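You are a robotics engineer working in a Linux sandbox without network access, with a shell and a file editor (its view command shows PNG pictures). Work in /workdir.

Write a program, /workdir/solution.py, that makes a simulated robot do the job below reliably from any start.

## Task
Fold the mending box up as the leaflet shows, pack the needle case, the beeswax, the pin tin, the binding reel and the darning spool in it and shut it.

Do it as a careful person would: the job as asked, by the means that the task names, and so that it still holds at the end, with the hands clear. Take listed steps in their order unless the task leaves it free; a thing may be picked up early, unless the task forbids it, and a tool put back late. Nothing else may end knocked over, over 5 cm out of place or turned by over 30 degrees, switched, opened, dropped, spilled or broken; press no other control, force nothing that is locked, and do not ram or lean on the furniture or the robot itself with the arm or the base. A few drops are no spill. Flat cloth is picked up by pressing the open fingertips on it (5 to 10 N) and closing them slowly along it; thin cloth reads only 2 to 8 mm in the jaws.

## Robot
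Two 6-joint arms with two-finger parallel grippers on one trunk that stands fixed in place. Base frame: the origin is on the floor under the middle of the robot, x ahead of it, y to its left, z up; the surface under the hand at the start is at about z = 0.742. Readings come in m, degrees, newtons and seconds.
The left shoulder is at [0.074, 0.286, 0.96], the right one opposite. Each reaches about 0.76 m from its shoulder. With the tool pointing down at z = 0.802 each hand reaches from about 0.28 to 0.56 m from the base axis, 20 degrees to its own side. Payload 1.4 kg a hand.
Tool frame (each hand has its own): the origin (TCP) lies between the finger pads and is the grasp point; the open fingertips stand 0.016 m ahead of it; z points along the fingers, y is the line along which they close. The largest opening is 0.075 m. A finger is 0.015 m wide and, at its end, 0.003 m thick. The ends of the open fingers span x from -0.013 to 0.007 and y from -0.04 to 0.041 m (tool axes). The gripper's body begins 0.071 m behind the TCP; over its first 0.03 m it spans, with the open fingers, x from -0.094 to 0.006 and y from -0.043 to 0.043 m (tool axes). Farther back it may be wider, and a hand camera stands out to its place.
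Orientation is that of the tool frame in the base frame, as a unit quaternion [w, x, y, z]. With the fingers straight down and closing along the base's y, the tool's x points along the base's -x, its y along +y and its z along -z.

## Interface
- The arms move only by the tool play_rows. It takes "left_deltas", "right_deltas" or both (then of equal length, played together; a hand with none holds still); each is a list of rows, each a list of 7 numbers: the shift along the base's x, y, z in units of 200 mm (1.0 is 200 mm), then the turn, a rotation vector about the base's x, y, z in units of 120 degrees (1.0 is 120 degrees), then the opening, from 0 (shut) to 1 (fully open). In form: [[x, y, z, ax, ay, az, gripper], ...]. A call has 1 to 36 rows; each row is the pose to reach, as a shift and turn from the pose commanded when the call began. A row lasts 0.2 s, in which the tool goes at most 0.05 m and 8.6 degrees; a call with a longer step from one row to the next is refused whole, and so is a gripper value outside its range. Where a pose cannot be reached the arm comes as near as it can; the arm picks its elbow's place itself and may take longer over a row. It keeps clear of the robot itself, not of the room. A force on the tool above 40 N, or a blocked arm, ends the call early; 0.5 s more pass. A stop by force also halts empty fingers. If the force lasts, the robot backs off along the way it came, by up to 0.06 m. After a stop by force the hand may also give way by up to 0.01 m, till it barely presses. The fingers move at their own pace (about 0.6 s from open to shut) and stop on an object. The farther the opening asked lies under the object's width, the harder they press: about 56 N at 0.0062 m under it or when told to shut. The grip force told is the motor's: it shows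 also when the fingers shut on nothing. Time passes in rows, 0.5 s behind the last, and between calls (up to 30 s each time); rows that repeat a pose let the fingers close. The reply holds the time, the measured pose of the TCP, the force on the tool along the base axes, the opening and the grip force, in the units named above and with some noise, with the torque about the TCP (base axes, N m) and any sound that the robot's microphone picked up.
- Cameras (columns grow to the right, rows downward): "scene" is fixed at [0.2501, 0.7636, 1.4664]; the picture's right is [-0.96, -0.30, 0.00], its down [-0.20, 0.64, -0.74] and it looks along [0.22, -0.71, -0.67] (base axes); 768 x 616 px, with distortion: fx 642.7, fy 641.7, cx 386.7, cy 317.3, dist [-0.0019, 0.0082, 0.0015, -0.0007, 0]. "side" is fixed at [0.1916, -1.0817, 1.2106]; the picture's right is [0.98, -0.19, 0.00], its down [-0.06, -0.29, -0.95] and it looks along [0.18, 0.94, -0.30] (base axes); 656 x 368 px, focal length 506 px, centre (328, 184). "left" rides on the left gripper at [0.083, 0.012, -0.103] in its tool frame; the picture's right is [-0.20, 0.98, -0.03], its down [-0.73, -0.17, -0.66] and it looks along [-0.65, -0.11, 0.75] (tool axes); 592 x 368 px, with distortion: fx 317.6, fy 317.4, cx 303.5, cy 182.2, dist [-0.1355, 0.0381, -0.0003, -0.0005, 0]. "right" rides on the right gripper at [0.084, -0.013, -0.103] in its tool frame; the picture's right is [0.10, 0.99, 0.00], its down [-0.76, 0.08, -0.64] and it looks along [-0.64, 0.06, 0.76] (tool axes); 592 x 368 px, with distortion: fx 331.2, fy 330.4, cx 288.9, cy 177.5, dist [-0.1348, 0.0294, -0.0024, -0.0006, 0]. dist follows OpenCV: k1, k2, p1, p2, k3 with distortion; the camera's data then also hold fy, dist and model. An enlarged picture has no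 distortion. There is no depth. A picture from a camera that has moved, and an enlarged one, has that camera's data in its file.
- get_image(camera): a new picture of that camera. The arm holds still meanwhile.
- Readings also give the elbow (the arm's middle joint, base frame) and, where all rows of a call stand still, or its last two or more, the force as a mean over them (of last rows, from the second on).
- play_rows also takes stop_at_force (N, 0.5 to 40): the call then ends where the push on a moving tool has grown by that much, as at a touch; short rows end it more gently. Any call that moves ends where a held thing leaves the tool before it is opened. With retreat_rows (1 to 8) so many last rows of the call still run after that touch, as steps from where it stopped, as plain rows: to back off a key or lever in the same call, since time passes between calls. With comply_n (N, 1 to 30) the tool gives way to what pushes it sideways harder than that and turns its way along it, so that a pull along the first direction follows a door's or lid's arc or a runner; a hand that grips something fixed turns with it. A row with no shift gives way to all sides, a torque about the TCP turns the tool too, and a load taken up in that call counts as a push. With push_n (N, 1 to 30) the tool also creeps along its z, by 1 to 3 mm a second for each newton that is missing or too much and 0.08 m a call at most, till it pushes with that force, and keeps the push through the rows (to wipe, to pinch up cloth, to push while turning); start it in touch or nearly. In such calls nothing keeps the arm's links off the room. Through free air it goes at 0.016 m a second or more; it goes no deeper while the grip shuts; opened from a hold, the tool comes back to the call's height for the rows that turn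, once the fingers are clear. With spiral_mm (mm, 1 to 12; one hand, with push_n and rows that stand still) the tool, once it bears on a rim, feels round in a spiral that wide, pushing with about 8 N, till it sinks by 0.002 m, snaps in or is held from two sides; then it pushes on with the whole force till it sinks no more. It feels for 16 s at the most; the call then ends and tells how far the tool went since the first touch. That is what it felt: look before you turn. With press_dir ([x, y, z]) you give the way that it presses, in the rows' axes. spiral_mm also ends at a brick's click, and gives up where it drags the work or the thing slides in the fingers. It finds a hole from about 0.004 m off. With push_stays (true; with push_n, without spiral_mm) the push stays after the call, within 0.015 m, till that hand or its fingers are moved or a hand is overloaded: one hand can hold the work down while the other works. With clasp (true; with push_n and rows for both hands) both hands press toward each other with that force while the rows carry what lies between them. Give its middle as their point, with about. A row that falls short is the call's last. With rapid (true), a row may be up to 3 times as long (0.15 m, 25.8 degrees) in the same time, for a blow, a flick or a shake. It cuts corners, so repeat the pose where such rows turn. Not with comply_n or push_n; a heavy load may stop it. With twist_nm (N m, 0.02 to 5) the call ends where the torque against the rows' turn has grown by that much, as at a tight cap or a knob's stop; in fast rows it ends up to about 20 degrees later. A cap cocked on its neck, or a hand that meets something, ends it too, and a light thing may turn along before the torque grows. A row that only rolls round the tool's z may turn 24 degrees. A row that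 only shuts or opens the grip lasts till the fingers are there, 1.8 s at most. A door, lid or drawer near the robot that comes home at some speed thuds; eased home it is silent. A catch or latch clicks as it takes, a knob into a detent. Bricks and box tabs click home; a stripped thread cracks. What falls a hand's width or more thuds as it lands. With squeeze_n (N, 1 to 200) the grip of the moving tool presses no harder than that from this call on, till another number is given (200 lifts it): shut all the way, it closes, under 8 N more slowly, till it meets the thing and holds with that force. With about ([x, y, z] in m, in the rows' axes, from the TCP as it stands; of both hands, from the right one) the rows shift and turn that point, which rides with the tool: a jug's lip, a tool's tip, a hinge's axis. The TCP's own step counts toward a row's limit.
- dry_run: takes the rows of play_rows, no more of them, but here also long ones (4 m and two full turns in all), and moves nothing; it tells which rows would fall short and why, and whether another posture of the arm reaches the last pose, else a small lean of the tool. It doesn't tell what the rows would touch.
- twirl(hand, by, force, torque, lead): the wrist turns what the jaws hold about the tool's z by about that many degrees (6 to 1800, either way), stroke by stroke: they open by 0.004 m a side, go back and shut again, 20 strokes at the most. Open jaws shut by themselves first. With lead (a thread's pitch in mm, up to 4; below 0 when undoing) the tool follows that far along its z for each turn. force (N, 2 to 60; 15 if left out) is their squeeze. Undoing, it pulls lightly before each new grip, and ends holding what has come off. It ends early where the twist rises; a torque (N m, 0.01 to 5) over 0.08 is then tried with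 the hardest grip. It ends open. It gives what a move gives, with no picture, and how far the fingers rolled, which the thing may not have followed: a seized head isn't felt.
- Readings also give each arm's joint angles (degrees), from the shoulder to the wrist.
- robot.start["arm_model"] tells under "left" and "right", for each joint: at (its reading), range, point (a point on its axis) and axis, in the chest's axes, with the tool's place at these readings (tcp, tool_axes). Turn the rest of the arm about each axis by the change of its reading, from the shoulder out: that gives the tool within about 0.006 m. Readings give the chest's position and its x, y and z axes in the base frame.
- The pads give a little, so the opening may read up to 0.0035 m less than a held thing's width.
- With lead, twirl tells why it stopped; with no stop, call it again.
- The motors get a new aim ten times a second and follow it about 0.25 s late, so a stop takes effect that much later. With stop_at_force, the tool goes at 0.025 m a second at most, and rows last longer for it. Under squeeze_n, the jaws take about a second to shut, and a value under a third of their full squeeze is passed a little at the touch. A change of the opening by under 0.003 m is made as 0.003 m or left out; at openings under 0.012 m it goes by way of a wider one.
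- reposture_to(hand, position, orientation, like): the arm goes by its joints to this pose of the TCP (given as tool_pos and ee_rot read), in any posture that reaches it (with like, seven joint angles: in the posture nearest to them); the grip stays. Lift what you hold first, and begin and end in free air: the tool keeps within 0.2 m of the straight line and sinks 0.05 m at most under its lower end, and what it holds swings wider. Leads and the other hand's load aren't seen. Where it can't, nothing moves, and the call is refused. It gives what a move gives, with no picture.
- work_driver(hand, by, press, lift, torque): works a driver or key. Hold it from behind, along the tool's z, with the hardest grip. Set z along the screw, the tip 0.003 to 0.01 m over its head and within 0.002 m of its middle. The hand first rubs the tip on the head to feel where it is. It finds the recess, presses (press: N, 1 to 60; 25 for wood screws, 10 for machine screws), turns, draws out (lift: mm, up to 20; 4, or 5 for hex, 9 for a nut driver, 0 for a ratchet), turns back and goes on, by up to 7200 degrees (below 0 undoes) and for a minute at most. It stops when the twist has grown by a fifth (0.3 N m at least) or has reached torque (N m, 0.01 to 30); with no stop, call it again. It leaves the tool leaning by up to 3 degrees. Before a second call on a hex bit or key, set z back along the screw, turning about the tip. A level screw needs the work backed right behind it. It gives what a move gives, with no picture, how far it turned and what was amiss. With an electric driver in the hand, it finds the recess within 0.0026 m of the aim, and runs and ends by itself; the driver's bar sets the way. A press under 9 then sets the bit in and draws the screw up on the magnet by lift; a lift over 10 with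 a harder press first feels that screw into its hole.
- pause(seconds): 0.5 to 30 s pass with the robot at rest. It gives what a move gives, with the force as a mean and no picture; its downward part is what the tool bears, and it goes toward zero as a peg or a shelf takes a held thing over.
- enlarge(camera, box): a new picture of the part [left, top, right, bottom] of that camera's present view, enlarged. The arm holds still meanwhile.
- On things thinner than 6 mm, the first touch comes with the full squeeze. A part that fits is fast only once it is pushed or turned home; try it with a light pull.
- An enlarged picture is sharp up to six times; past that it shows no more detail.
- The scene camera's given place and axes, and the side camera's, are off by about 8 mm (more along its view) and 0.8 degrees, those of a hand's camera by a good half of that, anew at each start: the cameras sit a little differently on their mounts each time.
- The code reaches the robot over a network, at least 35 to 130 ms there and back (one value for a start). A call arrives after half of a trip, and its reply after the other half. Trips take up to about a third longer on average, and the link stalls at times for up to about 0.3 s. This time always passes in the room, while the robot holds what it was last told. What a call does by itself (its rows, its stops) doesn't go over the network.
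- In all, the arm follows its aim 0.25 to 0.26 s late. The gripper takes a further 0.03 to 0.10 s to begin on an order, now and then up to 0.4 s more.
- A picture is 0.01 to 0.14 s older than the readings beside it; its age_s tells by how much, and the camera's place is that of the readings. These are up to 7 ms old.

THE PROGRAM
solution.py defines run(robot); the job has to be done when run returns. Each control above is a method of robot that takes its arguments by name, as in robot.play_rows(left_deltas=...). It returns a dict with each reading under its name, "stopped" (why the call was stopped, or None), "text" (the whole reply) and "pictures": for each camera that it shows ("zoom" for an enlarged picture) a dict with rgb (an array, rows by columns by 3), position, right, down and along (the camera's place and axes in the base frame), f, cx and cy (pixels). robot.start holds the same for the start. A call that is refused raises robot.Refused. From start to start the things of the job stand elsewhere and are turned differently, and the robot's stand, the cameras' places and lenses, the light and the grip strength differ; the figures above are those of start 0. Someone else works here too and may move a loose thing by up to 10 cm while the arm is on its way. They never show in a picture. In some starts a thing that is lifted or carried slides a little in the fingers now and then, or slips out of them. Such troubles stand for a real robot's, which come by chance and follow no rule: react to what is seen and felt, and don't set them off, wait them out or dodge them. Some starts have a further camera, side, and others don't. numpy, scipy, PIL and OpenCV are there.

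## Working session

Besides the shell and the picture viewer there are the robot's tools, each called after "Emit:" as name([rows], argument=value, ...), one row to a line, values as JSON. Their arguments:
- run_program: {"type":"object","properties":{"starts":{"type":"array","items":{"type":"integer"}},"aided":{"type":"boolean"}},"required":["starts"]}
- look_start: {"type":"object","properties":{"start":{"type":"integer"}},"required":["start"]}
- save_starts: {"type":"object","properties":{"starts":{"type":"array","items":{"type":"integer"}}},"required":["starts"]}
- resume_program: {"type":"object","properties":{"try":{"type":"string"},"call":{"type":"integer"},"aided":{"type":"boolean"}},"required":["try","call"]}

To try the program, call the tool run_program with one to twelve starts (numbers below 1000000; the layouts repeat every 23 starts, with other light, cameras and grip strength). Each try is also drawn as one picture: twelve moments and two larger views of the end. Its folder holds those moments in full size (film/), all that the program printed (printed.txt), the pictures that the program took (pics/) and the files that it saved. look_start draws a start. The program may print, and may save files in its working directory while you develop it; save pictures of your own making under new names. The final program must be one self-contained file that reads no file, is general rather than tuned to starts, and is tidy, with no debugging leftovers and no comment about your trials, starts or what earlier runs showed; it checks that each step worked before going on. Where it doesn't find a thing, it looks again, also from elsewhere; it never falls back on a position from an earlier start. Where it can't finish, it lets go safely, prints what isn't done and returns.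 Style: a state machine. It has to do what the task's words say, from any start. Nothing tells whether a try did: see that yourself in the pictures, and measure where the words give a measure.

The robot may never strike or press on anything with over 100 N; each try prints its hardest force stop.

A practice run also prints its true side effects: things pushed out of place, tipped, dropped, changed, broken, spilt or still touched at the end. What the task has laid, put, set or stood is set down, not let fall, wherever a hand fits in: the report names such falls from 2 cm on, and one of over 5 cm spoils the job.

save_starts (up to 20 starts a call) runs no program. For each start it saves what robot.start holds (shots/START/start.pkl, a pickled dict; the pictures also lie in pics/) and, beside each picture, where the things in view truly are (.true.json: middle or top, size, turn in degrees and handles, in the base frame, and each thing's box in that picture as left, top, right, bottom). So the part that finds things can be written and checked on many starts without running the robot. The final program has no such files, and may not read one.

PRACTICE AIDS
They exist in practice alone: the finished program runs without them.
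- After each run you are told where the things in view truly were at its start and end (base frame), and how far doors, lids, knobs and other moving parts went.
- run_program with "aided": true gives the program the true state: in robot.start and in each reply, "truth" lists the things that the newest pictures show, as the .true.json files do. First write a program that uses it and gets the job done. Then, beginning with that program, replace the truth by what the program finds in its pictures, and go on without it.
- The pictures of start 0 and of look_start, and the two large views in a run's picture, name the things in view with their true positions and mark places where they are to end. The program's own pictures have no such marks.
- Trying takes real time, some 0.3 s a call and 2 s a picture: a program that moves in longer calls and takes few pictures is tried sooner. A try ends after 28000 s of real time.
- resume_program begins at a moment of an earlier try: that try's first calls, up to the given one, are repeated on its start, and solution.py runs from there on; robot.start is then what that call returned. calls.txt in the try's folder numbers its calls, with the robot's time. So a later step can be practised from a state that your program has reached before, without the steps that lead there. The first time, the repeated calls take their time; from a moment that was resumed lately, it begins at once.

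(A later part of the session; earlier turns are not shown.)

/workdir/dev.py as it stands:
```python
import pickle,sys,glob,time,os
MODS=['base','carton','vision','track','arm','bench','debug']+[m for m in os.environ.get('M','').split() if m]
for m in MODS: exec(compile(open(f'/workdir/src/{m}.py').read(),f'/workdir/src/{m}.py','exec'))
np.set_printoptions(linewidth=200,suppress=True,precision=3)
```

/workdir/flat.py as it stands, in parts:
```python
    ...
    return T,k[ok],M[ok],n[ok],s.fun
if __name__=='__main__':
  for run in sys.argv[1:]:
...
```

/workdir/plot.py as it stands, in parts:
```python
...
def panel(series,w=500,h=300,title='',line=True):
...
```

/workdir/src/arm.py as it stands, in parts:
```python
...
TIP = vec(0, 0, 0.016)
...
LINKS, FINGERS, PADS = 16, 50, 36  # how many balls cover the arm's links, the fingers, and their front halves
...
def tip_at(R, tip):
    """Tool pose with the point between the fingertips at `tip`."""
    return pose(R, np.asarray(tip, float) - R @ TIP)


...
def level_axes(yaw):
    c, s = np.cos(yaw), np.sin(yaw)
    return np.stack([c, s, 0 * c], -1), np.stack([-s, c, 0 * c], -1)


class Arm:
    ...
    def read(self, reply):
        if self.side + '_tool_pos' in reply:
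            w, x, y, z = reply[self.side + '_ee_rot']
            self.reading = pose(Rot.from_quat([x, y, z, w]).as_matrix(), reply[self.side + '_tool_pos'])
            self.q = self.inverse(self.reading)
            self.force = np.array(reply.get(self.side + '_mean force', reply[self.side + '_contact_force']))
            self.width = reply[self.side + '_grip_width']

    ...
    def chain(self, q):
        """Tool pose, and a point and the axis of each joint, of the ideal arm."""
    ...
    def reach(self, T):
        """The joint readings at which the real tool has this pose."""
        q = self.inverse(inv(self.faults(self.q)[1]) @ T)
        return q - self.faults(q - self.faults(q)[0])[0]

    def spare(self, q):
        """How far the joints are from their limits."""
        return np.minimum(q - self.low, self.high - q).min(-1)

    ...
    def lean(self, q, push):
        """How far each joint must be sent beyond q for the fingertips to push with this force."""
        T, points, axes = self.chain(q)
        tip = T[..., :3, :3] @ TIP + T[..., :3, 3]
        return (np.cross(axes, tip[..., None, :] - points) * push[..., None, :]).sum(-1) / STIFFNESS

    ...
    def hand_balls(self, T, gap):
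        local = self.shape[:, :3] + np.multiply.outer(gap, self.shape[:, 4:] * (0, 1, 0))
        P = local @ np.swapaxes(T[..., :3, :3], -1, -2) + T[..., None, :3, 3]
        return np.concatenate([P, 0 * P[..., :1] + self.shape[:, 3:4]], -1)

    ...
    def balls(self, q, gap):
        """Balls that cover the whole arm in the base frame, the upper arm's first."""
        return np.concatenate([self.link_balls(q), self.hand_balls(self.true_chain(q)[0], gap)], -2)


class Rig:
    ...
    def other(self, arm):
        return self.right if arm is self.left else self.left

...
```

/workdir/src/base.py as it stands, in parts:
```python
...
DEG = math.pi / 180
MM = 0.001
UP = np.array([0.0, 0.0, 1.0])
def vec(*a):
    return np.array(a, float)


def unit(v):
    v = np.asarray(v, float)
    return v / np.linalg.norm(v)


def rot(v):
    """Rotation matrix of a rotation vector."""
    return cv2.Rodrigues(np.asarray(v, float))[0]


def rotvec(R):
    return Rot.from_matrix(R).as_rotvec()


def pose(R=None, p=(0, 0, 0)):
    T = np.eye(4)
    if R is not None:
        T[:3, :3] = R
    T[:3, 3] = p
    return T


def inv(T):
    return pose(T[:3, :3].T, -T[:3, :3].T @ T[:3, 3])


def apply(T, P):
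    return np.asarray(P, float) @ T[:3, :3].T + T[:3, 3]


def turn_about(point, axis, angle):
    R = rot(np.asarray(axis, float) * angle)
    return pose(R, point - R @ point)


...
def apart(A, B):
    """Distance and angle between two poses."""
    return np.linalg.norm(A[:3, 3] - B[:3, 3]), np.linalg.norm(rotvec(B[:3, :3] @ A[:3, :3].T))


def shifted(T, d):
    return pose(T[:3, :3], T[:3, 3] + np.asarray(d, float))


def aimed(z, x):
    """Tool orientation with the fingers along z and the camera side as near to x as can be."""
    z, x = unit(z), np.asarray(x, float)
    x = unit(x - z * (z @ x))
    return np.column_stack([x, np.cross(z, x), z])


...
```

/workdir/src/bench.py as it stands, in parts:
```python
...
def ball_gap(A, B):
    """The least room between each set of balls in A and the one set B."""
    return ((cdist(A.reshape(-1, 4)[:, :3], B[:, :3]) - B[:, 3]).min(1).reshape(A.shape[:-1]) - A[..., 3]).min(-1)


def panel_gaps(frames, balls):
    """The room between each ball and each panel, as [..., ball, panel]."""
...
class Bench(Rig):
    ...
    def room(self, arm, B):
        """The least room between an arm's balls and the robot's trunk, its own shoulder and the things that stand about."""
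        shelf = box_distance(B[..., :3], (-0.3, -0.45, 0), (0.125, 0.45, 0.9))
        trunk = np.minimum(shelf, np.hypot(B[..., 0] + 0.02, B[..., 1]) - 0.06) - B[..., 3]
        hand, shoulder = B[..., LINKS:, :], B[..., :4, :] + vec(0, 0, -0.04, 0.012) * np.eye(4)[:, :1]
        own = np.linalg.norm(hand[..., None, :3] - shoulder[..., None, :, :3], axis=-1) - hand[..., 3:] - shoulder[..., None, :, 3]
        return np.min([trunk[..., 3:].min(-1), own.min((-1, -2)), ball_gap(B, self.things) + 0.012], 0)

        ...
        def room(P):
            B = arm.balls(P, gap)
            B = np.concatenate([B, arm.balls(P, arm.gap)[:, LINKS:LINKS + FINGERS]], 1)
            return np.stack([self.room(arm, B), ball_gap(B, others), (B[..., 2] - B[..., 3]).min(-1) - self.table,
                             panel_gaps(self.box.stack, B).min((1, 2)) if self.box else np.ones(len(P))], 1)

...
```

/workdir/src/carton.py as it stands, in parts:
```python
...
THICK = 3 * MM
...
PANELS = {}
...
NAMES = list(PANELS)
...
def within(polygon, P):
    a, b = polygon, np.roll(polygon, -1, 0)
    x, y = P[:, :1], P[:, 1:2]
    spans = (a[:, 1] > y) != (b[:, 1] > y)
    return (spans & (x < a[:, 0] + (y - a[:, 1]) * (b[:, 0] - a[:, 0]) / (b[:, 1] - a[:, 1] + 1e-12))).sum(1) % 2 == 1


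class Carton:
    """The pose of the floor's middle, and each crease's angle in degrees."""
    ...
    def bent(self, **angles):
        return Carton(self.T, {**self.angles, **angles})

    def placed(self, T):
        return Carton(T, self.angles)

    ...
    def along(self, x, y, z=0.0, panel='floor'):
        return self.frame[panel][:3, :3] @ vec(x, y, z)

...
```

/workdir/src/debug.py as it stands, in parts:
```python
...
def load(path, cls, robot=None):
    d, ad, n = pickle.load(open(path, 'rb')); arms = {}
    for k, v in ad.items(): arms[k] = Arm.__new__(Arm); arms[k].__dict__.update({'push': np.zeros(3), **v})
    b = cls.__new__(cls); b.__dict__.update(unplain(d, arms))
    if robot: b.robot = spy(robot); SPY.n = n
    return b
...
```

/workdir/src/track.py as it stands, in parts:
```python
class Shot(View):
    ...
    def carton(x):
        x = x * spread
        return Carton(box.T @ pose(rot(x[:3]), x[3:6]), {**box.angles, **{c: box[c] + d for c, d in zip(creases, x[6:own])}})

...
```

Emit:
run_program(starts=[18], aided=true)

```text
start 18: the program ran to its end; ended at 87 s after 55 calls; force stops 0; side effects: none; picture: runs/024_start18/film.png
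truly, at the start (base frame, m): mending box middle [0.409, 0.192, 0.742], turned -49.0 degrees; needle case middle [0.517, -0.211, 0.759], turned -22.0 degrees; mending box inside top [0.41, 0.193, 0.743], turned -49.0 degrees; beeswax middle [0.515, -0.129, 0.759], turned 44.0 degrees; pin tin middle [0.575, -0.125, 0.76], turned -82.0 degrees; binding reel middle [0.665, -0.204, 0.76], turned 62.0 degrees; darning spool middle [0.608, -0.204, 0.763], turned -128.0 degrees; mending box wall top middle [0.316, 0.111, 0.742], turned to -0.0 degrees (shut 90.0, open 0.0); mending box inner wall middle [0.298, 0.095, 0.742], turned to 0.0 degrees (shut 90.0, open 0.0); mending box front wall middle [0.335, 0.127, 0.742], turned to -0.0 degrees (shut 90.0, open 0.0); mending box right front ear middle [0.408, 0.041, 0.742], turned to -0.0 degrees (shut 90.0, open 0.0); mending box left front ear middle [0.259, 0.211, 0.742], turned to -0.0 degrees (shut 90.0, open 0.0); mending box right side middle [0.483, 0.106, 0.742], turned to 0.0 degrees (shut 90.0, open 0.0); mending box left side middle [0.335, 0.277, 0.742], turned to 0.0 degrees (shut 90.0, open 0.0); mending box back wall middle [0.483, 0.256, 0.742], turned to -0.0 degrees (shut 90.0, open 0.0); mending box right back ear middle [0.557, 0.171, 0.742], turned to 0.0 degrees (shut 90.0, open 0.0)
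truly, at the end (base frame, m): mending box middle [0.409, 0.192, 0.742], turned -49.0 degrees; needle case middle [0.517, -0.211, 0.759], turned -22.0 degrees; mending box inside top [0.41, 0.193, 0.743], turned -49.0 degrees; beeswax middle [0.515, -0.129, 0.759], turned 44.0 degrees; pin tin middle [0.575, -0.125, 0.76], turned -82.0 degrees; binding reel middle [0.665, -0.204, 0.76], turned 62.0 degrees; darning spool middle [0.608, -0.204, 0.763], turned -128.0 degrees; mending box left back ear middle [0.408, 0.341, 0.742], turned to 0.0 degrees (shut 90.0, open 0.0); mending box left side middle [0.335, 0.277, 0.742], turned to 0.0 degrees (shut 90.0, open 0.0); mending box left front ear middle [0.259, 0.211, 0.742], turned to -0.0 degrees (shut 90.0, open 0.0); mending box left lid wing middle [0.487, 0.397, 0.742], turned to 0.0 degrees (shut 90.0, open 0.0); mending box back wall middle [0.483, 0.256, 0.742], turned to -0.0 degrees (shut 90.0, open 0.0); mending box lid middle [0.553, 0.317, 0.742], turned to 0.0 degrees (shut 90.0, open 0.0); mending box front wall middle [0.335, 0.127, 0.742], turned to -0.0 degrees (shut 90.0, open 0.0); mending box wall top middle [0.316, 0.111, 0.742], turned to -0.0 degrees (shut 90.0, open 0.0); mending box inner wall middle [0.298, 0.095, 0.742], turned to 0.0 degrees (shut 90.0, open 0.0)
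truly, parts that move: mending box wall top turns from 90 (shut) to 0 (open) degrees: -0 at the start, -0 to -0 on the way, -0 at the end; mending box inner wall turns from 90 (shut) to 0 (open) degrees: 0 at the start, 0 to 0 on the way, 0 at the end; mending box front wall turns from 90 (shut) to 0 (open) degrees: -0 at the start, -0 to -0 on the way, -0 at the end; mending box right front ear turns from 90 (shut) to 0 (open) degrees: -0 at the start, -0 to -0 on the way, -0 at the end; mending box left front ear turns from 90 (shut) to 0 (open) degrees: -0 at the start, -0 to -0 on the way, -0 at the end; mending box right side turns from 90 (shut) to 0 (open) degrees: 0 at the start, 0 to 0 on the way, 0 at the end; mending box left side turns from 90 (shut) to 0 (open) degrees: 0 at the start, 0 to 0 on the way, 0 at the end; mending box back wall turns from 90 (shut) to 0 (open) degrees: -0 at the start, -0 to -0 on the way, -0 at the end
```

```bash
cd /workdir && cat > src/ways.py <<'E'


# ---------------------------------------------------------------------------------------------
# Ways to work the carton. Each gives the hand's stations for one choice of grip and posture.
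# ---------------------------------------------------------------------------------------------

Station = namedtuple('Station', 'phase T gap box touch push', defaults=((), np.zeros(3)))
BLADE = np.array([(x, y, 16 - back) for back in np.arange(0.3, 50) for x in (5.5, 0, -6.5 - 0.7 * back) for y in (0, 3 + back / 7)]) * MM


def choices(**values):
    return [dict(zip(values, row)) for row in itertools.product(*values.values())]


def hand_of(name):
    return 1 if name.endswith('R') else -1


def blade(T, gap, fingers=(1, -1)):
    """Points on the edges of the fingers."""
    return apply(T, np.vstack([(BLADE + (0, gap / 2, 0)) * (1, finger, 1) for finger in fingers]))


def touching(T, points, box, panel):
    """The tool moved square to a panel till the first of its points meets the outer face, and that spot of the panel."""
    local = apply(inv(box.frame[panel]), points)
    local = local[within(PANELS[panel]['outline'], local)]
    spot = local[local[:, 2].argmax()]
    return shifted(T, box.along(0, 0, -THICK / 2 - spot[2], panel)), spot / MM


def gripping(box, panel, edge, depth, skew, flip):
    """Tool pose that holds a panel by its faces, `depth` in from a point of its edge."""
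    z = rot(UP * skew * DEG) @ unit([*depth, 0])
    R = box.frame[panel][:3, :3] @ np.column_stack([flip * np.cross(UP, z), flip * UP, z])
    return tip_at(R, box.at(*np.add(edge, depth), 0, panel))


def backed(T, distance):
    return shifted(T, -distance * T[:3, 2])


def rocked(box, crease, angle):
    """The whole carton tipped over the front or back edge of its floor."""
    return box.placed(box.T @ turn_about(PANELS[crease]['hinge'], PANELS[crease]['axis'], -angle * DEG))


def ear_lift(box, ear, flip, follow):
    """One finger bears on the end of a flat ear and takes it up by friction."""
    end, inward = (-130, box.along(0, 1)) if ear.startswith('ear') else (124, box.along(0, -1))
    gap, x = 0.03, hand_of(ear) * (110 if end < 0 else 113)
    R = aimed(-UP + 0.14 * inward, flip * box.along(1, 0))
    pad = TIP - vec(0, gap / 2, 0) * np.sign(R[:, 1] @ inward)

    def at(state, ahead, up=0.0):
        turn = state.frame[ear][:3, :3] @ box.T[:3, :3].T
        leaning = rot(rotvec(turn) * follow) @ R
        return pose(leaning, state.at(x, end, -1.1, ear) + turn @ inward * ahead + UP * up - leaning @ pad), gap, state

    flat = box.bent(**{ear: 0})
    near = NAMES
    way = [Station('over', *at(flat, -0.005, 0.03)), Station('near', *at(flat, -0.005, 0.009)),
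           Station('meet', *at(flat, -0.005), near), Station('meet', *at(flat, 0), near, -4 * UP),
           Station('meet', *at(flat, 0.001), near, 3.5 * inward - 4 * UP)]
    for angle in (10, 22, 36, 52, 68):
        state = box.bent(**{ear: angle})
        way.append(Station('lift', *at(state, 0.001), [ear], 3.5 * state.along(0, -np.sign(end), 0, ear)))
    away = shifted(way[-1].T, 0.02 * UP - 0.01 * inward)
    return way + [Station('leave', away, gap, box.bent(**{ear: 32})), Station('leave', shifted(away, 0.02 * UP), gap, box.bent(**{ear: 32}))], 0


def side_fold(box, ear, start, skew, flip):
    """Take a raised ear by its faces, and with it swing the side wall well past upright."""
    side, m, gap = PANELS[ear]['parent'], hand_of(ear), 0.022
    edge = (m * 133, -105 if ear.startswith('ear') else 102)

    def held(phase, wall, angle, gap=0.0):
        state = box.bent(**{side: wall, ear: angle})
        return Station(phase, gripping(state, ear, edge, (-m * 17, 0), skew, flip), gap, state, [ear, side])

    first = held('bend', start, box[ear])
    under = shifted(first.T, box.at(*edge, 0, ear) - first.box.at(*edge, 3 - gap / MM / 2, ear))
    scrape = max(0, box.T[2, 3] - 0.5 * MM - blade(under, gap)[:, 2].min())
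    under, out = shifted(under, scrape * UP), -0.03 * unit(under[:3, 2] * (1, 1, 0))
    way = [Station('over', shifted(under, out + 0.03 * UP), gap, box), Station('near', shifted(under, out + 2 * MM * UP), gap, box),
           Station('meet', under, gap, box, [ear, side]), Station('grip', under, 0.0, box, [ear, side]), first,
           held('bend', 55, 15), held('bend', 80, 4), held('bend', 105, 2), held('bend', 132, 2),
           held('ease', 105, 2), held('ease', 88, 6), held('ease', 78, 15), held('open', 78, 15, 0.03)]
    return way + [way[-1]._replace(phase='leave', T=backed(way[-1].T, 0.05))], scrape / 0.006 + abs(skew) / 150 + start / 100


def ear_fold(box, ear, tilt, bearing, roll):
    """Shut fingertips sweep a standing ear round, well past square."""
    end = -1 if ear.startswith('ear') else 1
    R = box.T[:3, :3] @ rot(tilt * DEG * level_axes(bearing * DEG)[0]) @ aimed(-UP, level_axes(roll * DEG)[0])
    way, cost = [], 0
    for angle in (min(box[ear], 20), 45, 70, 95, 120, 145):
        state = box.bent(**{ear: angle})
        T = tip_at(R, state.at(hand_of(ear) * 111, end * 111, 0, ear))
        met, spot = touching(T, blade(T, 0), state, ear)
        cost = max(cost, (apart(met, T)[0] / 0.014) ** 2, (110 - abs(spot[1])) / 20)
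        way.append(Station('bend', met, 0.0, state, [ear], state.along(0, 0, 2.5, ear)))
    clear = shifted(way[0].T, way[0].box.along(0, 0, -0.012, ear))
    eased = [station._replace(phase='ease', push=np.zeros(3)) for station in way[-2:1:-1]]
    return [Station('over', shifted(clear, 0.045 * UP), 0.0, box), Station('near', clear, 0.0, box)] + way + eased + [
        eased[-1]._replace(phase='leave', T=backed(eased[-1].T, 0.055))], cost


def rocking(box, crease, side, skew, flip, angle=90):
    """Hold a side wall and tip the tray onto its front or back wall, which the table folds."""
    m, end = hand_of(side), -1 if crease == 'front' else 1
    spot = ((m * 134.9, end * 40), (-m * 28, 0), -m * end * skew, flip)
    touch = [side]

    def held(phase, state, gap=0.0, lift=2 * MM):
        return Station(phase, shifted(gripping(state, side, *spot), lift * UP), gap, state, touch)

    first = held('meet', box, 0.026, 0)
    way = [first._replace(phase='over', T=backed(first.T, 0.07)), first._replace(phase='near', T=backed(first.T, 0.05)), first, held('grip', box, 0, 0)]
    way += [held('bend', rocked(box.bent(**{crease: a}), crease, a)) for a in np.linspace(0, angle, 6)[1:]]
    sprung = box.bent(**{crease: 0.56 * angle})
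    way += [held('ease', rocked(box.bent(**{crease: max(a, sprung[crease])}), crease, a)) for a in np.linspace(angle, 0, 6)[1:-1]]
    way += [held('ease', sprung, 0, 0), held('open', sprung, 0.026, 0)]
    return way + [way[-1]._replace(phase='leave', T=backed(way[-1].T, 0.06))], abs(skew - 20) / 200


def rolling(box, x, skew, flip, tilt):
    """One finger pushes the inner wall up and over; the other comes down outside, and the two press the double wall shut."""
    def at(phase, front, curl, lean, force, clear=0.0):
        state = box.bent(front=front, top=curl, inner=curl)
        R = box.T[:3, :3] @ rot(vec(lean * DEG, 0, 0)) @ rot(vec(0, skew * DEG, 0)) @ aimed(-UP, (flip, 0, 0))
        finger, gap = np.sign(R[:, 1] @ box.along(0, 1)), 0.046
        spot = state.at(x, -156, -1.5, 'inner')
        if curl > 45:
            gap = min(gap, (apply(inv(box.T), spot)[1] + 0.0785) / math.cos(lean * DEG) + 0.003 * (curl < 75))
        T = tip_at(R, spot - R[:, 1] * finger * gap / 2)
        T = touching(T, blade(T, gap, [finger]), state, 'inner')[0]
        push = state.along(0, 0, force, 'inner')
        push[:2] *= np.interp(curl, (45, 70), (1, 0))
        return Station(phase, shifted(T, state.along(0, 0, -clear, 'inner')), gap, state, ['front', 'top', 'inner'], push)

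    now, curled = box['front'], (box['top'] + box['inner']) / 2
    first = at('near', now, curled, tilt, 0, 0.012)
    way = [first._replace(phase='over', T=shifted(first.T, box.along(0, -0.02, 0.03))), first]
    way += [at('raise', front, curled + 5, tilt, 3) for front in np.linspace(now, 90, 4)[1:]]
    way += [at('roll', 90, curl, np.interp(curl, (45, 78), (tilt, 0)), 7.5) for curl in (12, 19, 26, 33, 40, 47, 54, 61, 68, 75, 82)]
    last = at('press', 90, 90, 0, 0)
    return way + [last._replace(gap=0.0), last._replace(phase='open', gap=0.03),
                  last._replace(phase='leave', gap=0.03, T=backed(last.T, 0.065))], abs(skew) / 120 + abs(x) / 200 + abs(tilt - 30) / 100


def lid_edge_fold(box, panel, along, skew, flip, sink, angle):
    """Take a wing or the flap by its faces and bend it far over, while the lid sinks by `sink` degrees."""
    m = hand_of(panel)
    spot = ((along, 298.4), (0, -18)) if panel == 'flap' else ((m * 122.3, 205 + along), (-m * 18, 0))

    def held(phase, a, low, gap=0.0):
        state = rocked(box.bent(**{panel: a}), 'back', low)
        return Station(phase, gripping(state, panel, *spot, skew, flip), gap, state, [panel])

    first = held('meet', box[panel], 0, 0.03)
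    way = [first._replace(phase='over', T=backed(first.T, 0.06)), first._replace(phase='near', T=backed(first.T, 0.04)), first, held('grip', box[panel], 0)]
    way += [held('bend', a, low) for a, low in np.linspace((box[panel], 0), (angle, sink), 8)[1:]]
    way += [held('ease', a, low) for a, low in np.linspace((angle, sink), (angle - 55, 0), 4)[1:]] + [held('open', angle - 55, 0, 0.026)]
    return way + [way[-1]._replace(phase='leave', T=backed(way[-1].T, 0.05))], abs(skew) / 200 + sink / 200
E
cat > src/plan.py <<'E'


class Repertoire:
    """All the ways of one step, as arrays, with what each leaves between the hand and the carton."""

    def __init__(self, box, script, options):
        made = [(option, *script(box, **option)) for option in options]
        made = [m for m in made if m[2] < 1]
        self.box, self.script, self.options, self.cost = box, script, [m[0] for m in made], np.array([m[2] for m in made])
        self.ways = [m[1] for m in made]
        self.T, self.gap, self.push = (np.array([[getattr(s, field) for s in way] for way in self.ways]) for field in ('T', 'gap', 'push'))
        self.known = {}

    def hand_ease(self, arm, k):
        """1 or more where the hand has ample room beside the carton and over the table; 0 where it has none."""
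        if (arm, k) not in self.known:
            B = arm.hand_balls(self.T[k], self.gap[k])
            gaps = panel_gaps(np.array([s.box.stack for s in self.ways[k]]), B)
            gaps[:, :FINGERS] += np.array([[name in s.touch for name in NAMES] for s in self.ways[k]])[:, None]
            gaps = np.minimum(gaps.min(2), B[..., 2] - B[..., 3] - self.box.T[2, 3] + (np.arange(B.shape[1]) < PADS) * 0.008)
            self.known[arm, k] = min(gaps[:, :PADS].min() / 0.003, gaps[:, PADS:].min() / 0.012)
        return self.known[arm, k]


Plan = namedtuple('Plan', 'merit arm option pin')


class Planner(Bench):
    """Chooses an arm and a way for a step, and a place where the other hand can hold the carton down meanwhile."""

    def offers(self, stock, M):
        """The ways that an arm can take with the carton moved by M, the likeliest first."""
        ranked = []
        for arm in self.arms:
            Q = arm.reach(M @ stock.T)
            sent = Q + arm.lean(Q, stock.push @ M[:3, :3].T)
            ease = np.minimum(arm.spare(Q), arm.spare(sent)).min(1) / (10 * DEG)
            smooth = np.abs(np.diff(Q, axis=1)).max((1, 2)) < 70 * DEG
            ranked += [(min(ease[k], 1) - stock.cost[k], ease[k], arm, k, Q[k], sent[k]) for k in np.where((ease > 0.25) & smooth)[0]]
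        for bound, ease, arm, k, Q, sent in sorted(ranked, key=lambda r: -r[0]):
            ease = min(ease, stock.hand_ease(arm, k), 1)
            if ease > 0.25:
                B = arm.balls(np.vstack([Q, sent]), np.tile(stock.gap[k], 2))
                links = B[:len(Q), :LINKS]
                low = min(panel_gaps(M @ np.array([s.box.stack for s in stock.ways[k]]), links).min(), (links[..., 2] - links[..., 3]).min() - self.table)
                ease = min(ease, (self.room(arm, B).min() - 0.01) / 0.02, low / 0.02)
                if ease > 0.25:
                    yield bound, ease, arm, k, B

    def pins(self, arm, box, force, spots):
        """Postures in which shut fingertips can press the carton down, the room they have, and their balls."""
        rows = np.array(list(itertools.product(range(len(spots)), (0, 20, 35, 50), (-35, 0, 35), (-100, -50, 0, 50, 100))))
        P = apply(box.T, np.c_[spots, np.full(len(spots), 1.5)] * MM)[rows[:, 0]]
        yaw = np.arctan2(*(P - arm.base)[:, 1::-1].T)
        R = Rot.from_euler('ZYXZ', np.c_[yaw, (rows[:, 1:] * (-1, 1, 1) + (180, 0, 0)) * DEG]).as_matrix()
        T = np.tile(np.eye(4), (len(R), 1, 1))
        T[:, :3, :3], T[:, :3, 3] = R, P - R @ TIP - UP * ((blade(np.eye(4), 0) - TIP) @ R[:, 2].T).min(0)[:, None]
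        Q, above = arm.reach(T), arm.reach(pose(p=0.04 * UP) @ T)
        sent = Q + arm.lean(Q, -force * UP)
        ease = np.min([arm.spare(q) for q in (Q, sent, above)], 0) / (10 * DEG)
        T, Q, sent, ease = (a[ease > 0.25] for a in (T, Q, sent, ease))
        B = np.stack([arm.balls(Q, 0.0), arm.balls(sent, 0.0)], 1)
        if len(B):
            gaps = panel_gaps(box.stack, B[:, 0])
            gaps[:, LINKS:LINKS + PADS, 0] = 1
            ease = np.min([ease, (self.room(arm, B).min(1) - 0.01) / 0.02, gaps.min((1, 2)) / 0.016 - 0.15, 1.3 * -T[:, 2, 2] - 0.2], 0)
        best = np.argsort(-ease)[:(ease > 0.25).sum()]
        return T[best], ease[best], B[best]

    def plan(self, stock, hold=None, M=np.eye(4), enough=9.0):
        """The best plan, or None. `hold` is the force with which the other hand presses, and the spots where it may."""
        best, pins, tried = None, {}, 0
        for bound, ease, arm, k, B in self.offers(stock, M):
            if best and best.merit >= min(bound, enough) or tried == 12:
                break
            pin = None
            if hold:
                if arm not in pins:
                    pins[arm] = self.pins(self.other(arm), stock.box.placed(M @ stock.box.T), *hold)
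                T, pin_ease, P = pins[arm]
                if not len(T):
                    continue
                tried += 1
                between = ball_gap(bulk(P).reshape(len(P), -1, 4), bulk(B[::2]).reshape(-1, 4))
                likely = np.argsort(-np.minimum(pin_ease, between / 0.03))[:4]
                both = np.minimum(pin_ease[likely], (ball_gap(P[likely], B.reshape(-1, 4)).min(1) - 0.012) / 0.025)
                ease, pin = min(ease, both.max()), T[likely[both.argmax()]]
            if ease > 0.25 and (best is None or ease - stock.cost[k] > best.merit):
                best = Plan(ease - stock.cost[k], arm, stock.options[k], pin)
        return best


def bulk(B):
    """The few balls that make up most of an arm."""
    return B[..., np.r_[5:LINKS, LINKS + PADS:B.shape[-2]:4, LINKS, -7, -6], :]
E
cat > src/steps0.py <<'E'
FLIPS = (1, -1)
FLOOR = list(itertools.product((-55, 0, 55), (-40, 0, 40)))
def steps():
    S = {}
    for h in 'LR':
        ears = ('ear' + h, 'rear' + h)
        for e in ears:
            S['lift ' + e] = (ear_lift, choices(ear=[e], flip=FLIPS, follow=[0.35]), (20, FLOOR))
            S['side ' + e] = (side_fold, choices(ear=[e], start=(22, 28, 35), skew=(-40, -20, 0, 20, 40), flip=FLIPS), None)
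            S['fold ' + e] = (ear_fold, [dict(ear=e, tilt=t, bearing=b, roll=r) for t, bs in ((0, [0]), (20, range(0, 360, 60)), (40, range(0, 360, 45))) for b in bs for r in range(0, 360, 45)], (12, FLOOR))
        S['wing' + h] = (lid_edge_fold, choices(panel=['wing' + h], along=(0, 22), skew=(-60, -45, -30, -15, 0, 15, 30, 45, 60), flip=FLIPS, sink=(0, 20, 40), angle=[148]), None)
    for c in ('front', 'back'): S[c] = (rocking, choices(crease=[c], side=('sideL', 'sideR'), skew=(15, 30, 45, 55), flip=FLIPS), None)
    S['roll'] = (rolling, choices(x=(-30, 0, 30), skew=(-40, -20, 0, 20, 40), flip=FLIPS, tilt=(20, 30, 40)), (25, list(itertools.product((-50, -25, 0, 25, 50), (10, 35)))))
    S['flap'] = (lid_edge_fold, choices(panel=['flap'], along=(-40, 0, 40), skew=(-60, -45, -30, -15, 0, 15, 30, 45, 60), flip=FLIPS, sink=(0, 20, 35, 48), angle=[152]), None)
    return S
E
cat > feas.py <<'E'
import os; os.environ['M']='ways plan steps0'
from dev import *
st=pickle.load(open('shots/0/start.pkl','rb'))
class R: start=st
b=Planner(R); S=steps()
A0={}; A1=dict(sideL=80,sideR=80); A2=dict(A1,earL=80,earR=80,rearL=80,rearR=80); A3=dict(A2,front=48)
A4=dict(sideL=90,sideR=90,earL=90,earR=90,rearL=82,rearR=82,front=90,top=90,inner=90); A5=dict(A4,back=52)
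def angles(n):
    if n.startswith('lift'): return A0
    if n.startswith('side'): return {n.split()[1]:32}
    if n.startswith('fold'): return A1
    return dict(front=A2,roll=A3,back=A4,wingL=A5,wingR=dict(A5,wingL=93),flap=dict(A5,wingL=93,wingR=93))[n]
yaws=range(-150,61,15); places=[(.33,.15),(.42,.15),(.33,.3),(.42,.3)]
print(' '*11,'  '.join('%-15s'%str(p) for p in places),' yaw -150..60')
for n in (sys.argv[1:] or S):
    t=time.time(); script,opts,hold=S[n]; stock=Repertoire(Carton(pose(p=(0,0,.7435)),angles(n)),script,opts); t1=time.time()-t; out=[]
    for x,y in places:
        s=''
        for yaw in yaws:
            p=b.plan(stock,hold,pose(rot(UP*yaw*DEG),(x,y,0)))
            s+='.' if p is None else (p.arm.side[0].upper() if p.merit>0.3 else p.arm.side[0])
        out.append(s)
    print('%-11s'%n,'  '.join(out),len(stock.ways),'%.1f %.1f'%(t1,time.time()-t))
E
python3 feas.py
```

```text
            (0.33, 0.15)     (0.42, 0.15)     (0.33, 0.3)      (0.42, 0.3)      yaw -150..60Traceback (most recent call last):
  File "/workdir/feas.py", line 20, in <module>
    p=b.plan(stock,hold,pose(rot(UP*yaw*DEG),(x,y,0)))
  File "/workdir/src/plan.py", line 79, in plan
    pins[arm] = self.pins(self.other(arm), stock.box.placed(M @ stock.box.T), *hold)
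                ~~~~~~~~~^^^^^^^^^^^^^^^^^^^^^^^^^^^^^^^^^^^^^^^^^^^^^^^^^^^^^^^^^^^
  File "/workdir/src/plan.py", line 55, in pins
    R = Rot.from_euler('ZYXZ', np.c_[yaw, (rows[:, 1:] * (-1, 1, 1) + (180, 0, 0)) * DEG]).as_matrix()
        ~~~~~~~~~~~~~~^^^^^^^^^^^^^^^^^^^^^^^^^^^^^^^^^^^^^^^^^^^^^^^^^^^^^^^^^^^^^^^^^^^^
  File "scipy/spatial/transform/_rotation.pyx", line 1413, in scipy.spatial.transform._rotation.Rotation.from_euler
ValueError: Expected axis specification to be a non-empty string of upto 3 characters, got ZYXZ
```

```bash
cd /workdir && python3 - <<'E'
s=open('src/plan.py').read()
a=s.index("        R = Rot.from_euler"); b=s.index("        Q, above")
s=s[:a]+"""        T = arm.chain(np.c_[-arm.mirror * yaw, 0 * yaw, 0 * yaw, (rows[:, 1:] * (-1, 1, 1) + (180, 90, 0)) * DEG])[0]
        T[:, :3, 3] = P - T[:, :3, :3] @ TIP - UP * ((blade(np.eye(4), 0) - TIP) @ T[:, 2, :3].T).min(0)[:, None]
"""+s[b:]
open('src/plan.py','w').write(s)
E
python3 feas.py
```

```text
            (0.33, 0.15)     (0.42, 0.15)     (0.33, 0.3)      (0.42, 0.3)      yaw -150..60
lift earL   LLLLL.......RRR  LLLLLLLLL...RR.  LLLLL..........  LLLLLLLLL...... 2 0.0 2.8
side earL   .l.............  .lLLL..........  ..............L  ...lL.......... 23 0.1 0.3
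fold earL   LLll......RRRRR  LLLlllllRRRRRRR  LLll......RRRRR  ll.lllllrRRrrR. 15 0.3 5.0
lift rearL  LLLLLLLLL......  ....LLLLLL.LLLR  LLLLLLLLL......  ...LLLLLLLLLLL. 2 0.0 2.4
side rearL  ....LLl........  ...............  ......LL.......  ............... 23 0.1 0.3
fold rearL  llLLLLLLLLL....  ...llLLLLLLLllr  lllllLLLLLL....  ...llllLLLLLll. 18 0.3 3.5
wingL       ...............  ...............  ...............  ............... 108 0.6 1.2
lift earR   ....RRR.lLL.LLL  LLRR...........  .........LLLLLL  L.L.....LL..... 2 0.0 2.5
side earR   .......RR......  ...L.rRRr......  ........r......  ....Ll.r....... 23 0.1 0.3
fold earR   .....rrRRRRRlll  lllRrrRRRRR....  .....rrRRRrllll  ll..rrRRrll.... 15 0.3 4.7
lift rearR  RRRRLLLLLLLLLLL  RR..........LLL  ....LLLLLLLLLLL  ...LLl.....LLLL 2 0.0 2.8
side rearR  .............l.  .............lL  ..L............  ............... 23 0.1 0.2
fold rearR  RRRRrllLLLLLLLl  RRRr.....lLLLLL  RRRllllllLLLLLl  rR.lll....lLll. 18 0.3 4.1
wingR       ..............l  ...............  ...............  ............... 108 0.6 1.0
front       ...............  .........L.....  ...........l...  ...........L... 16 0.1 0.2
back        ...............  ........L......  .........Ll....  ............... 16 0.1 0.2
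roll        ........rRRRRrr  LLLLLrRRRRRRRr.  ...........rrr.  LLll........... 90 0.5 8.2
flap        rr.......ll....  r.........Ll...  ...............  ...........ll.. 216 1.2 2.0
```

```bash
cd /workdir && cat > why.py <<'E'
src=open('feas.py').read(); exec(src[:src.index('yaws=')])
def why(b,stock,M,top=2):
    out=[]
    for arm in b.arms:
        Q=arm.reach(M@stock.T)
        for k in range(len(Q)):
            sp=np.minimum(Q[k]-arm.low,arm.high-Q[k]).min(0)/(10*DEG)
            if sp.min()<-3: continue
            B=arm.balls(Q[k],stock.gap[k]); links=B[:,:LINKS]
            low=min(panel_gaps(M@np.array([s.box.stack for s in stock.ways[k]]),links).min(),(links[...,2]-links[...,3]).min()-b.table)
            c=dict({'q%d'%j:sp[j] for j in range(6)},hand=stock.hand_ease(arm,k),room=(b.room(arm,B).min()-.01)/.02,low=low/.02)
            out.append((min(c.values()),arm.side[0],list(stock.options[k].values())[1:],{n:round(float(v),1) for n,v in c.items() if v<.5}))
    return [o[1:] for o in sorted(out,key=lambda o:-o[0])[:top]]
if __name__=='__main__':
  for n in sys.argv[1:]:
    script,opts,hold=S[n]; stock=Repertoire(Carton(pose(p=(0,0,.7435)),angles(n)),script,opts)
    print(n,'hand',[(tuple(o.values())[1:],round(float(stock.hand_ease(b.left,k)),1)) for k,o in enumerate(stock.options)][:24])
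    for yaw in (-120,-90,-60,-30,0): print(yaw,why(b,stock,pose(rot(UP*yaw*DEG),(.4,.2,0))))
E
python3 why.py "side earL" front wingL
```

```text
side earL hand [((22, -20, 1), -1.7), ((22, 0, 1), 1.0), ((22, 0, -1), -2.1), ((22, 20, 1), 1.8), ((22, 20, -1), -0.2), ((22, 40, 1), -0.2), ((22, 40, -1), 0.5), ((28, -40, 1), -3.7), ((28, -20, 1), -1.0), ((28, 0, 1), 1.5), ((28, 0, -1), -1.5), ((28, 20, 1), 1.8), ((28, 20, -1), 0.6), ((28, 40, 1), -0.6), ((28, 40, -1), -0.5), ((35, -40, 1), -3.2), ((35, -20, 1), -0.1), ((35, 0, 1), 2.0), ((35, 0, -1), -0.7), ((35, 20, 1), 0.7), ((35, 20, -1), 0.8), ((35, 40, 1), -0.8), ((35, 40, -1), -0.8)]
-120 [('l', [35, 20, -1], {}), ('l', [28, 20, -1], {'q3': -0.3})]
-90 [('l', [22, 20, -1], {'hand': -0.2, 'room': -0.6}), ('l', [28, 20, -1], {'room': -0.6})]
-60 [('l', [35, 0, -1], {'hand': -0.7, 'room': -1.1}), ('l', [28, 20, -1], {'q2': -0.3, 'room': -1.4})]
-30 [('l', [35, 20, 1], {'q2': 0.4, 'q3': 0.2, 'room': -2.0}), ('l', [35, 40, 1], {'q3': -0.0, 'hand': -0.8, 'room': -2.0})]
0 [('r', [35, 40, -1], {'hand': -0.8, 'room': -0.6}), ('r', [28, 40, -1], {'hand': -0.5, 'room': -1.5})]
front hand [(('sideL', 15, 1), -2.7), (('sideL', 15, -1), -2.8), (('sideL', 30, 1), -0.4), (('sideL', 30, -1), -0.8), (('sideL', 45, 1), 1.5), (('sideL', 45, -1), -1.2), (('sideL', 55, 1), -0.2), (('sideL', 55, -1), -2.0), (('sideR', 15, 1), -2.8), (('sideR', 15, -1), -2.7), (('sideR', 30, 1), -0.8), (('sideR', 30, -1), -0.4), (('sideR', 45, 1), -1.2), (('sideR', 45, -1), 1.8), (('sideR', 55, 1), -2.0), (('sideR', 55, -1), -0.5)]
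-120 [('l', ['sideR', 30, 1], {'q2': -1.1, 'q3': -1.0, 'hand': -0.8, 'room': -1.1}), ('r', ['sideR', 30, 1], {'q2': -1.3, 'q3': -0.9, 'hand': -0.8, 'room': -1.4})]
-90 [('r', ['sideR', 30, 1], {'q2': -1.3, 'q3': -1.5, 'hand': -0.8, 'room': 0.2}), ('l', ['sideL', 30, -1], {'q2': -1.3, 'q3': -1.9, 'hand': -0.8, 'room': -0.4})]
-60 [('l', ['sideL', 30, -1], {'q2': -0.1, 'hand': -0.8, 'room': -1.4}), ('l', ['sideL', 45, -1], {'q2': 0.5, 'q3': -0.6, 'hand': -1.2, 'room': -1.4})]
-30 [('l', ['sideL', 30, 1], {'q5': -1.1, 'hand': -0.4, 'room': -0.6}), ('l', ['sideL', 30, -1], {'q5': -1.2, 'hand': -0.8, 'room': 0.5})]
0 [('l', ['sideL', 45, 1], {}), ('l', ['sideL', 55, 1], {'hand': -0.2})]
wingL hand [((0, -60, 1, 0, 148), -0.2), ((0, -60, 1, 20, 148), -0.2), ((0, -60, 1, 40, 148), -0.2), ((0, -60, -1, 0, 148), -3.0), ((0, -60, -1, 20, 148), -3.0), ((0, -60, -1, 40, 148), -3.0), ((0, -45, 1, 0, 148), 0.6), ((0, -45, 1, 20, 148), 0.6), ((0, -45, 1, 40, 148), 0.6), ((0, -45, -1, 0, 148), -1.0), ((0, -45, -1, 20, 148), -1.0), ((0, -45, -1, 40, 148), -1.0), ((0, -30, 1, 0, 148), 1.2), ((0, -30, 1, 20, 148), 1.2), ((0, -30, 1, 40, 148), 1.2), ((0, -30, -1, 0, 148), -0.1), ((0, -30, -1, 20, 148), -0.1), ((0, -30, -1, 40, 148), -0.1), ((0, -15, 1, 0, 148), 1.5), ((0, -15, 1, 20, 148), 1.5), ((0, -15, 1, 40, 148), 1.5), ((0, -15, -1, 0, 148), 0.8), ((0, -15, -1, 20, 148), 0.8), ((0, -15, -1, 40, 148), 0.8)]
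-120 []
-90 []
-60 []
-30 [('l', [0, -45, -1, 0, 148], {'q3': -2.1, 'hand': -1.0}), ('l', [0, -30, -1, 0, 148], {'q3': -2.7, 'hand': -0.1, 'low': 0.2})]
0 [('l', [0, -45, -1, 0, 148], {'q3': -0.4, 'q5': -0.3, 'hand': -1.0, 'room': -1.4}), ('l', [0, -45, -1, 20, 148], {'q3': -0.8, 'hand': -1.0, 'room': -1.4})]
```

```bash
cd /workdir && sed -i 's/yaws=range(-150,61,15); places=.*/yaws=range(-180,180,15); places=[(.32,.3),(.38,.3),(.44,.3),(.5,.3),(.56,.3)]/; s/%-15s/%-24s/; s/yaw -150..60/yaw -180..165/' feas.py && sed -i 's/skew=(-40, -20, 0, 20, 40), flip=FLIPS), None/skew=range(-20, 41, 10), flip=FLIPS), None/; s/skew=(15, 30, 45, 55), flip=FLIPS/skew=(0, 10, 20, 30, 40), flip=FLIPS, angle=[60]/' src/steps0.py && python3 feas.py "side earL" "side rearL" "side earR" "side rearR" front back wingL wingR flap
```

```text
            (0.32, 0.3)               (0.38, 0.3)               (0.44, 0.3)               (0.5, 0.3)                (0.56, 0.3)               yaw -180..165
side earL   ................LL......  .....ll........LLl......  .....lLll.......L.......  .....lLLLl..............  .....lLLLl.............. 38 0.1 0.7
side rearL  ........LL..............  ........Ll........ll....  ................LLL.....  ...............lLLL.....  ................LLL..... 30 0.1 0.5
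side earR   ....................LL..  ......l.............Ll..  ....LLL.................  ...lLLL.................  ....LLL................. 31 0.1 0.5
side rearR  ....Ll..................  ...LLl...........ll.....  ....L............lLLl...  .................lLLLl..  .................lLLLl.. 37 0.1 0.7
front       LLLLLL..LLLLLLLr.......L  LLLLLLLLLLLLLLLL.....LLL  LLLLLLLLLLLLLLLL.....LLL  LLLLLLLLLLLLLLL.......LL  LLLLLL.LLLLLLL.........L 20 0.1 0.7
back        LLLLLLLLLLLLLLLLL...LLLL  LLLLL...LLLLLLLLLL.LLLLL  LLLL.....LLLLLLLLLLLLLLL  LLL.......LLLLLLLLLLLLLL  LL.........LLLLLLLLLLLLL 20 0.1 0.8
wingL       ........................  ........................  ..................L.....  ................LLL.....  ................LLl..... 108 0.5 1.7
wingR       ........................  ..................l.....  ..................LL....  ..................LLL...  ..................lLL... 108 0.6 1.6
flap        ........................  .............ll........l  .............ll.......ll  .............ll.......ll  .............ll.......ll 216 1.1 2.8
```

```bash
cd /workdir && python3 - <<'E'
s=open('src/ways.py').read()
a=s.index("def lid_edge_fold")
s=s[:a]+'''def edge_fold(box, panel, along, skew, flip, twist, sink, angle):
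    """Take a wall, wing or flap by its faces, already turned on by `twist`, and bend it over while the lid sinks by `sink` degrees."""
    m, gap = hand_of(panel), 0.03
    spot = {'flap': ((along, 298.4), (0, -19)), 'wing': ((m * 122.3, 205 + along / 2), (-m * 19, 0)), 'side': ((m * 134.9, along), (-m * 21, 0))}[panel[:4]]

    def held(phase, a, low, gap=0.0):
        state = rocked(box.bent(**{panel: a}), 'back', low)
        return Station(phase, gripping(state, panel, *spot, skew, flip), gap, state, [panel])

    first, middle = held('bend', box[panel] + twist, 0), np.add(spot[0], np.divide(spot[1], 2))
    T = shifted(first.T, box.at(*middle, 0, panel) - first.box.at(*middle, 0, panel))
    way = [Station('over', backed(T, 0.055), gap, box), Station('near', backed(T, 0.035), gap, box),
           Station('meet', T, gap, box, [panel]), Station('grip', T, 0.0, box, [panel])]
    way += [held('bend', a, low) for a, low in np.linspace((box[panel] + twist, 0), (angle, sink), 6)]
    rest = resting(angle)
    way += [held('ease', a, low) for a, low in np.linspace((angle, sink), (rest, 0), 4)[1:]] + [held('open', rest, 0, 0.024)]
    return way + [way[-1]._replace(phase='leave', T=backed(way[-1].T, 0.045))], abs(skew) / 200 + sink / 200 + twist / 300


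def resting(angle):
    """The angle that a crease springs back to after it was bent this far."""
    return np.interp(angle, (15, 47, 87, 108, 137, 170), (0, 19, 43, 55, 76, 111))
'''
s=s.replace("def side_fold(box, ear, start, skew, flip):","def side_fold(box, ear, start, skew, flip, angle):").replace("""           held('bend', 55, 15), held('bend', 80, 4), held('bend', 105, 2), held('bend', 132, 2),
           held('ease', 105, 2), held('ease', 88, 6), held('ease', 78, 15), held('open', 78, 15, 0.03)]""","""           held('bend', 55, 15), held('bend', 75, 4), held('bend', (75 + angle) / 2, 2), held('bend', angle, 2),
           held('ease', angle - 25, 4), held('ease', resting(angle) + 5, 15), held('open', resting(angle) + 5, 15, 0.024)]""")
open('src/ways.py','w').write(s)
s=open('src/steps0.py').read()
s=s.replace("""            S['side ' + e] = (side_fold, choices(ear=[e], start=(22, 28, 35), skew=range(-20, 41, 10), flip=FLIPS), None)
""","""            for a in (85, 132): S['side %s %d' % (e, a)] = (side_fold, choices(ear=[e], start=(22, 30, 38), skew=range(-20, 41, 10), flip=FLIPS, angle=[a]), None)
""")
a=s.index("        S['wing'"); b=s.index("    for c in")
s=s[:a]+"""        for p, sinks in (('wing' + h, (0, 25)), ('flap', (0, 20, 40)), ('side' + h, [0])):
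            for tag, a in (('all', 148), ('1st', 100), ('2nd', 132 if 'side' in p else 148)):
                S[p + ' ' + tag] = (edge_fold, choices(panel=[p], along=(-40, 40), skew=range(-60, 61, 15), flip=FLIPS, twist=(0, 18, 35), sink=sinks, angle=[a]), None)
"""+s[b:]
s=s[:s.index("    S['flap']")]+"    return S\n"
open('src/steps0.py','w').write(s)
s=open('feas.py').read()
s=s.replace("    if n.startswith('lift')","    if n[-3:] in ('all','1st','2nd'):\n        p=n.split()[0]; return dict({} if 'side' in p else angles(p),**{p:45 if '2nd' in n else 0})\n    if n.startswith('lift')").replace("'%-11s'","'%-14s'").replace("' '*11","' '*14")
s=s.replace("places=[(.32,.3),(.38,.3),(.44,.3),(.5,.3),(.56,.3)]","places=[(.32,.3),(.38,.3),(.44,.3),(.34,.15),(.42,.15)]")
open('feas.py','w').write(s)
E
python3 feas.py "side earL 85" "side rearL 85" "sideL 2nd" "side earR 85" "side rearR 85" "sideR 2nd" "wingL all" "wingL 1st" "wingL 2nd" "wingR all" "wingR 1st" "wingR 2nd" "flap all" "flap 1st" "flap 2nd"
```

```text
               (0.32, 0.3)               (0.38, 0.3)               (0.44, 0.3)               (0.34, 0.15)              (0.42, 0.15)              yaw -180..165
side earL 85   ....l..........RLL......  .....ll.......LLLL......  .....lLL....LLLLLl......  ...lL.........rRRRr.....  ...lLLL......LLRR....... 38 0.1 1.1
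side rearL 85  .......lLLl.......r.RR..  .......lLLL.......RRRR..  ........LLLL....lLRr....  .....lLLLL.........rRRr.  ......lLLLLl.....RRRRR.. 29 0.1 0.9
sideL 2nd      LLLLLLLLLLL..LLLLLLLLLLL  .LLLLLLLLLLLLLLLLLLLLLLL  ..LLLLLLLLLL.LLLLLLLLLL.  LLLLLLLLLLLLLLLLLLLLRRRR  .LLLLLLLLLRRLLLLLLLLRRRR 108 0.4 2.2
side earR 85   ......r.RR.........lLLL.  ......RRRR.........lLLL.  ....lLRRr...........LLLL  .......rRRr......lLLLL..  .....RRRRR........lLLLLl 31 0.1 0.9
side rearR 85  ...RLL..........l.......  ..LLLL...........ll.....  lLLLLl...........lLl....  ..rRRRr........lLl......  .lLRR..........llLL..... 37 0.1 1.1
sideR 2nd      .LLLLLLLLLLLLLLLLLLLLLL.  LLLLLLLLLLLL.LLLLLLLLLLL  .LLLLLLLLLL...LLLLLLLLLL  LLLLLLLLRRRRLLLLLLLLLLLL  LLLLLLLLRRRR.LLLLLLLLLRR 108 0.4 2.2
wingL all      .......LLl..............  .......LL........Ll.....  .......L.......lLLL.....  .....LL.............rr..  .....LL........lll...... 216 1.0 3.2
wingL 1st      .......LLLLL........RRR.  .......LLLLL.....LLLRR..  .......LLLLLLllLLLLLR...  .....LLLLLL.......RRRRR.  .....LLLLLLL.l.lLLRRRR.. 216 1.0 4.5
wingL 2nd      LLLLLLLLLL.............L  lLLLLLLLL....llLLLLlll..  ..LLLLLL.......LLLLll...  LLLLLLLl.R..lLLLLLllrr.L  LLLLLLL......lLLLlll.... 216 1.1 3.6
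wingR all      ....LL..................  ....lL............LL....  .....L............LLLl..  ...Ll...........LL......  ...lL...........lLLl.... 216 1.0 3.2
wingR 1st      .lLLLL..................  LLLLLL..........lLLL....  LLLLLL...........LLLLLLL  lRLLRRRRR.....lLLL......  LLLLLRRR.......LLLLLLlLL 216 1.0 4.8
wingR 2nd      ...lLLLLLLLLLL..........  ....LLLLLLLLl..lllLLLLl.  .....LLLLLL.....llLLLL..  r.LLLLLLLLl..lllLLlLl..r  ...LLLLLLL....lllLLLl... 216 1.1 3.7
flap all       Ll.........lLl.........l  l...........lLll......lL  l...........lLl.......lL  ..rR......lLLl........l.  ...........LLl.......LL. 324 1.5 4.3
flap 1st       LLLRR...LLLLLLLL....rLLL  LLRRl...lLLLLLLLLLRLLLLL  LLLl.....LLLLLLLLLRLLLLL  RRRRRR.LLLLLLLLll...LLLL  RRRRR...LLLLLLLLRRLLLLLL 324 1.5 5.8
flap 2nd       Lll.......llLl.........l  LLl.......lLLLll......LL  LLl.......lLLLl.......lL  l.rRR...llLLLl........LL  ll......llLLLl.......LLL 324 1.5 5.9
```

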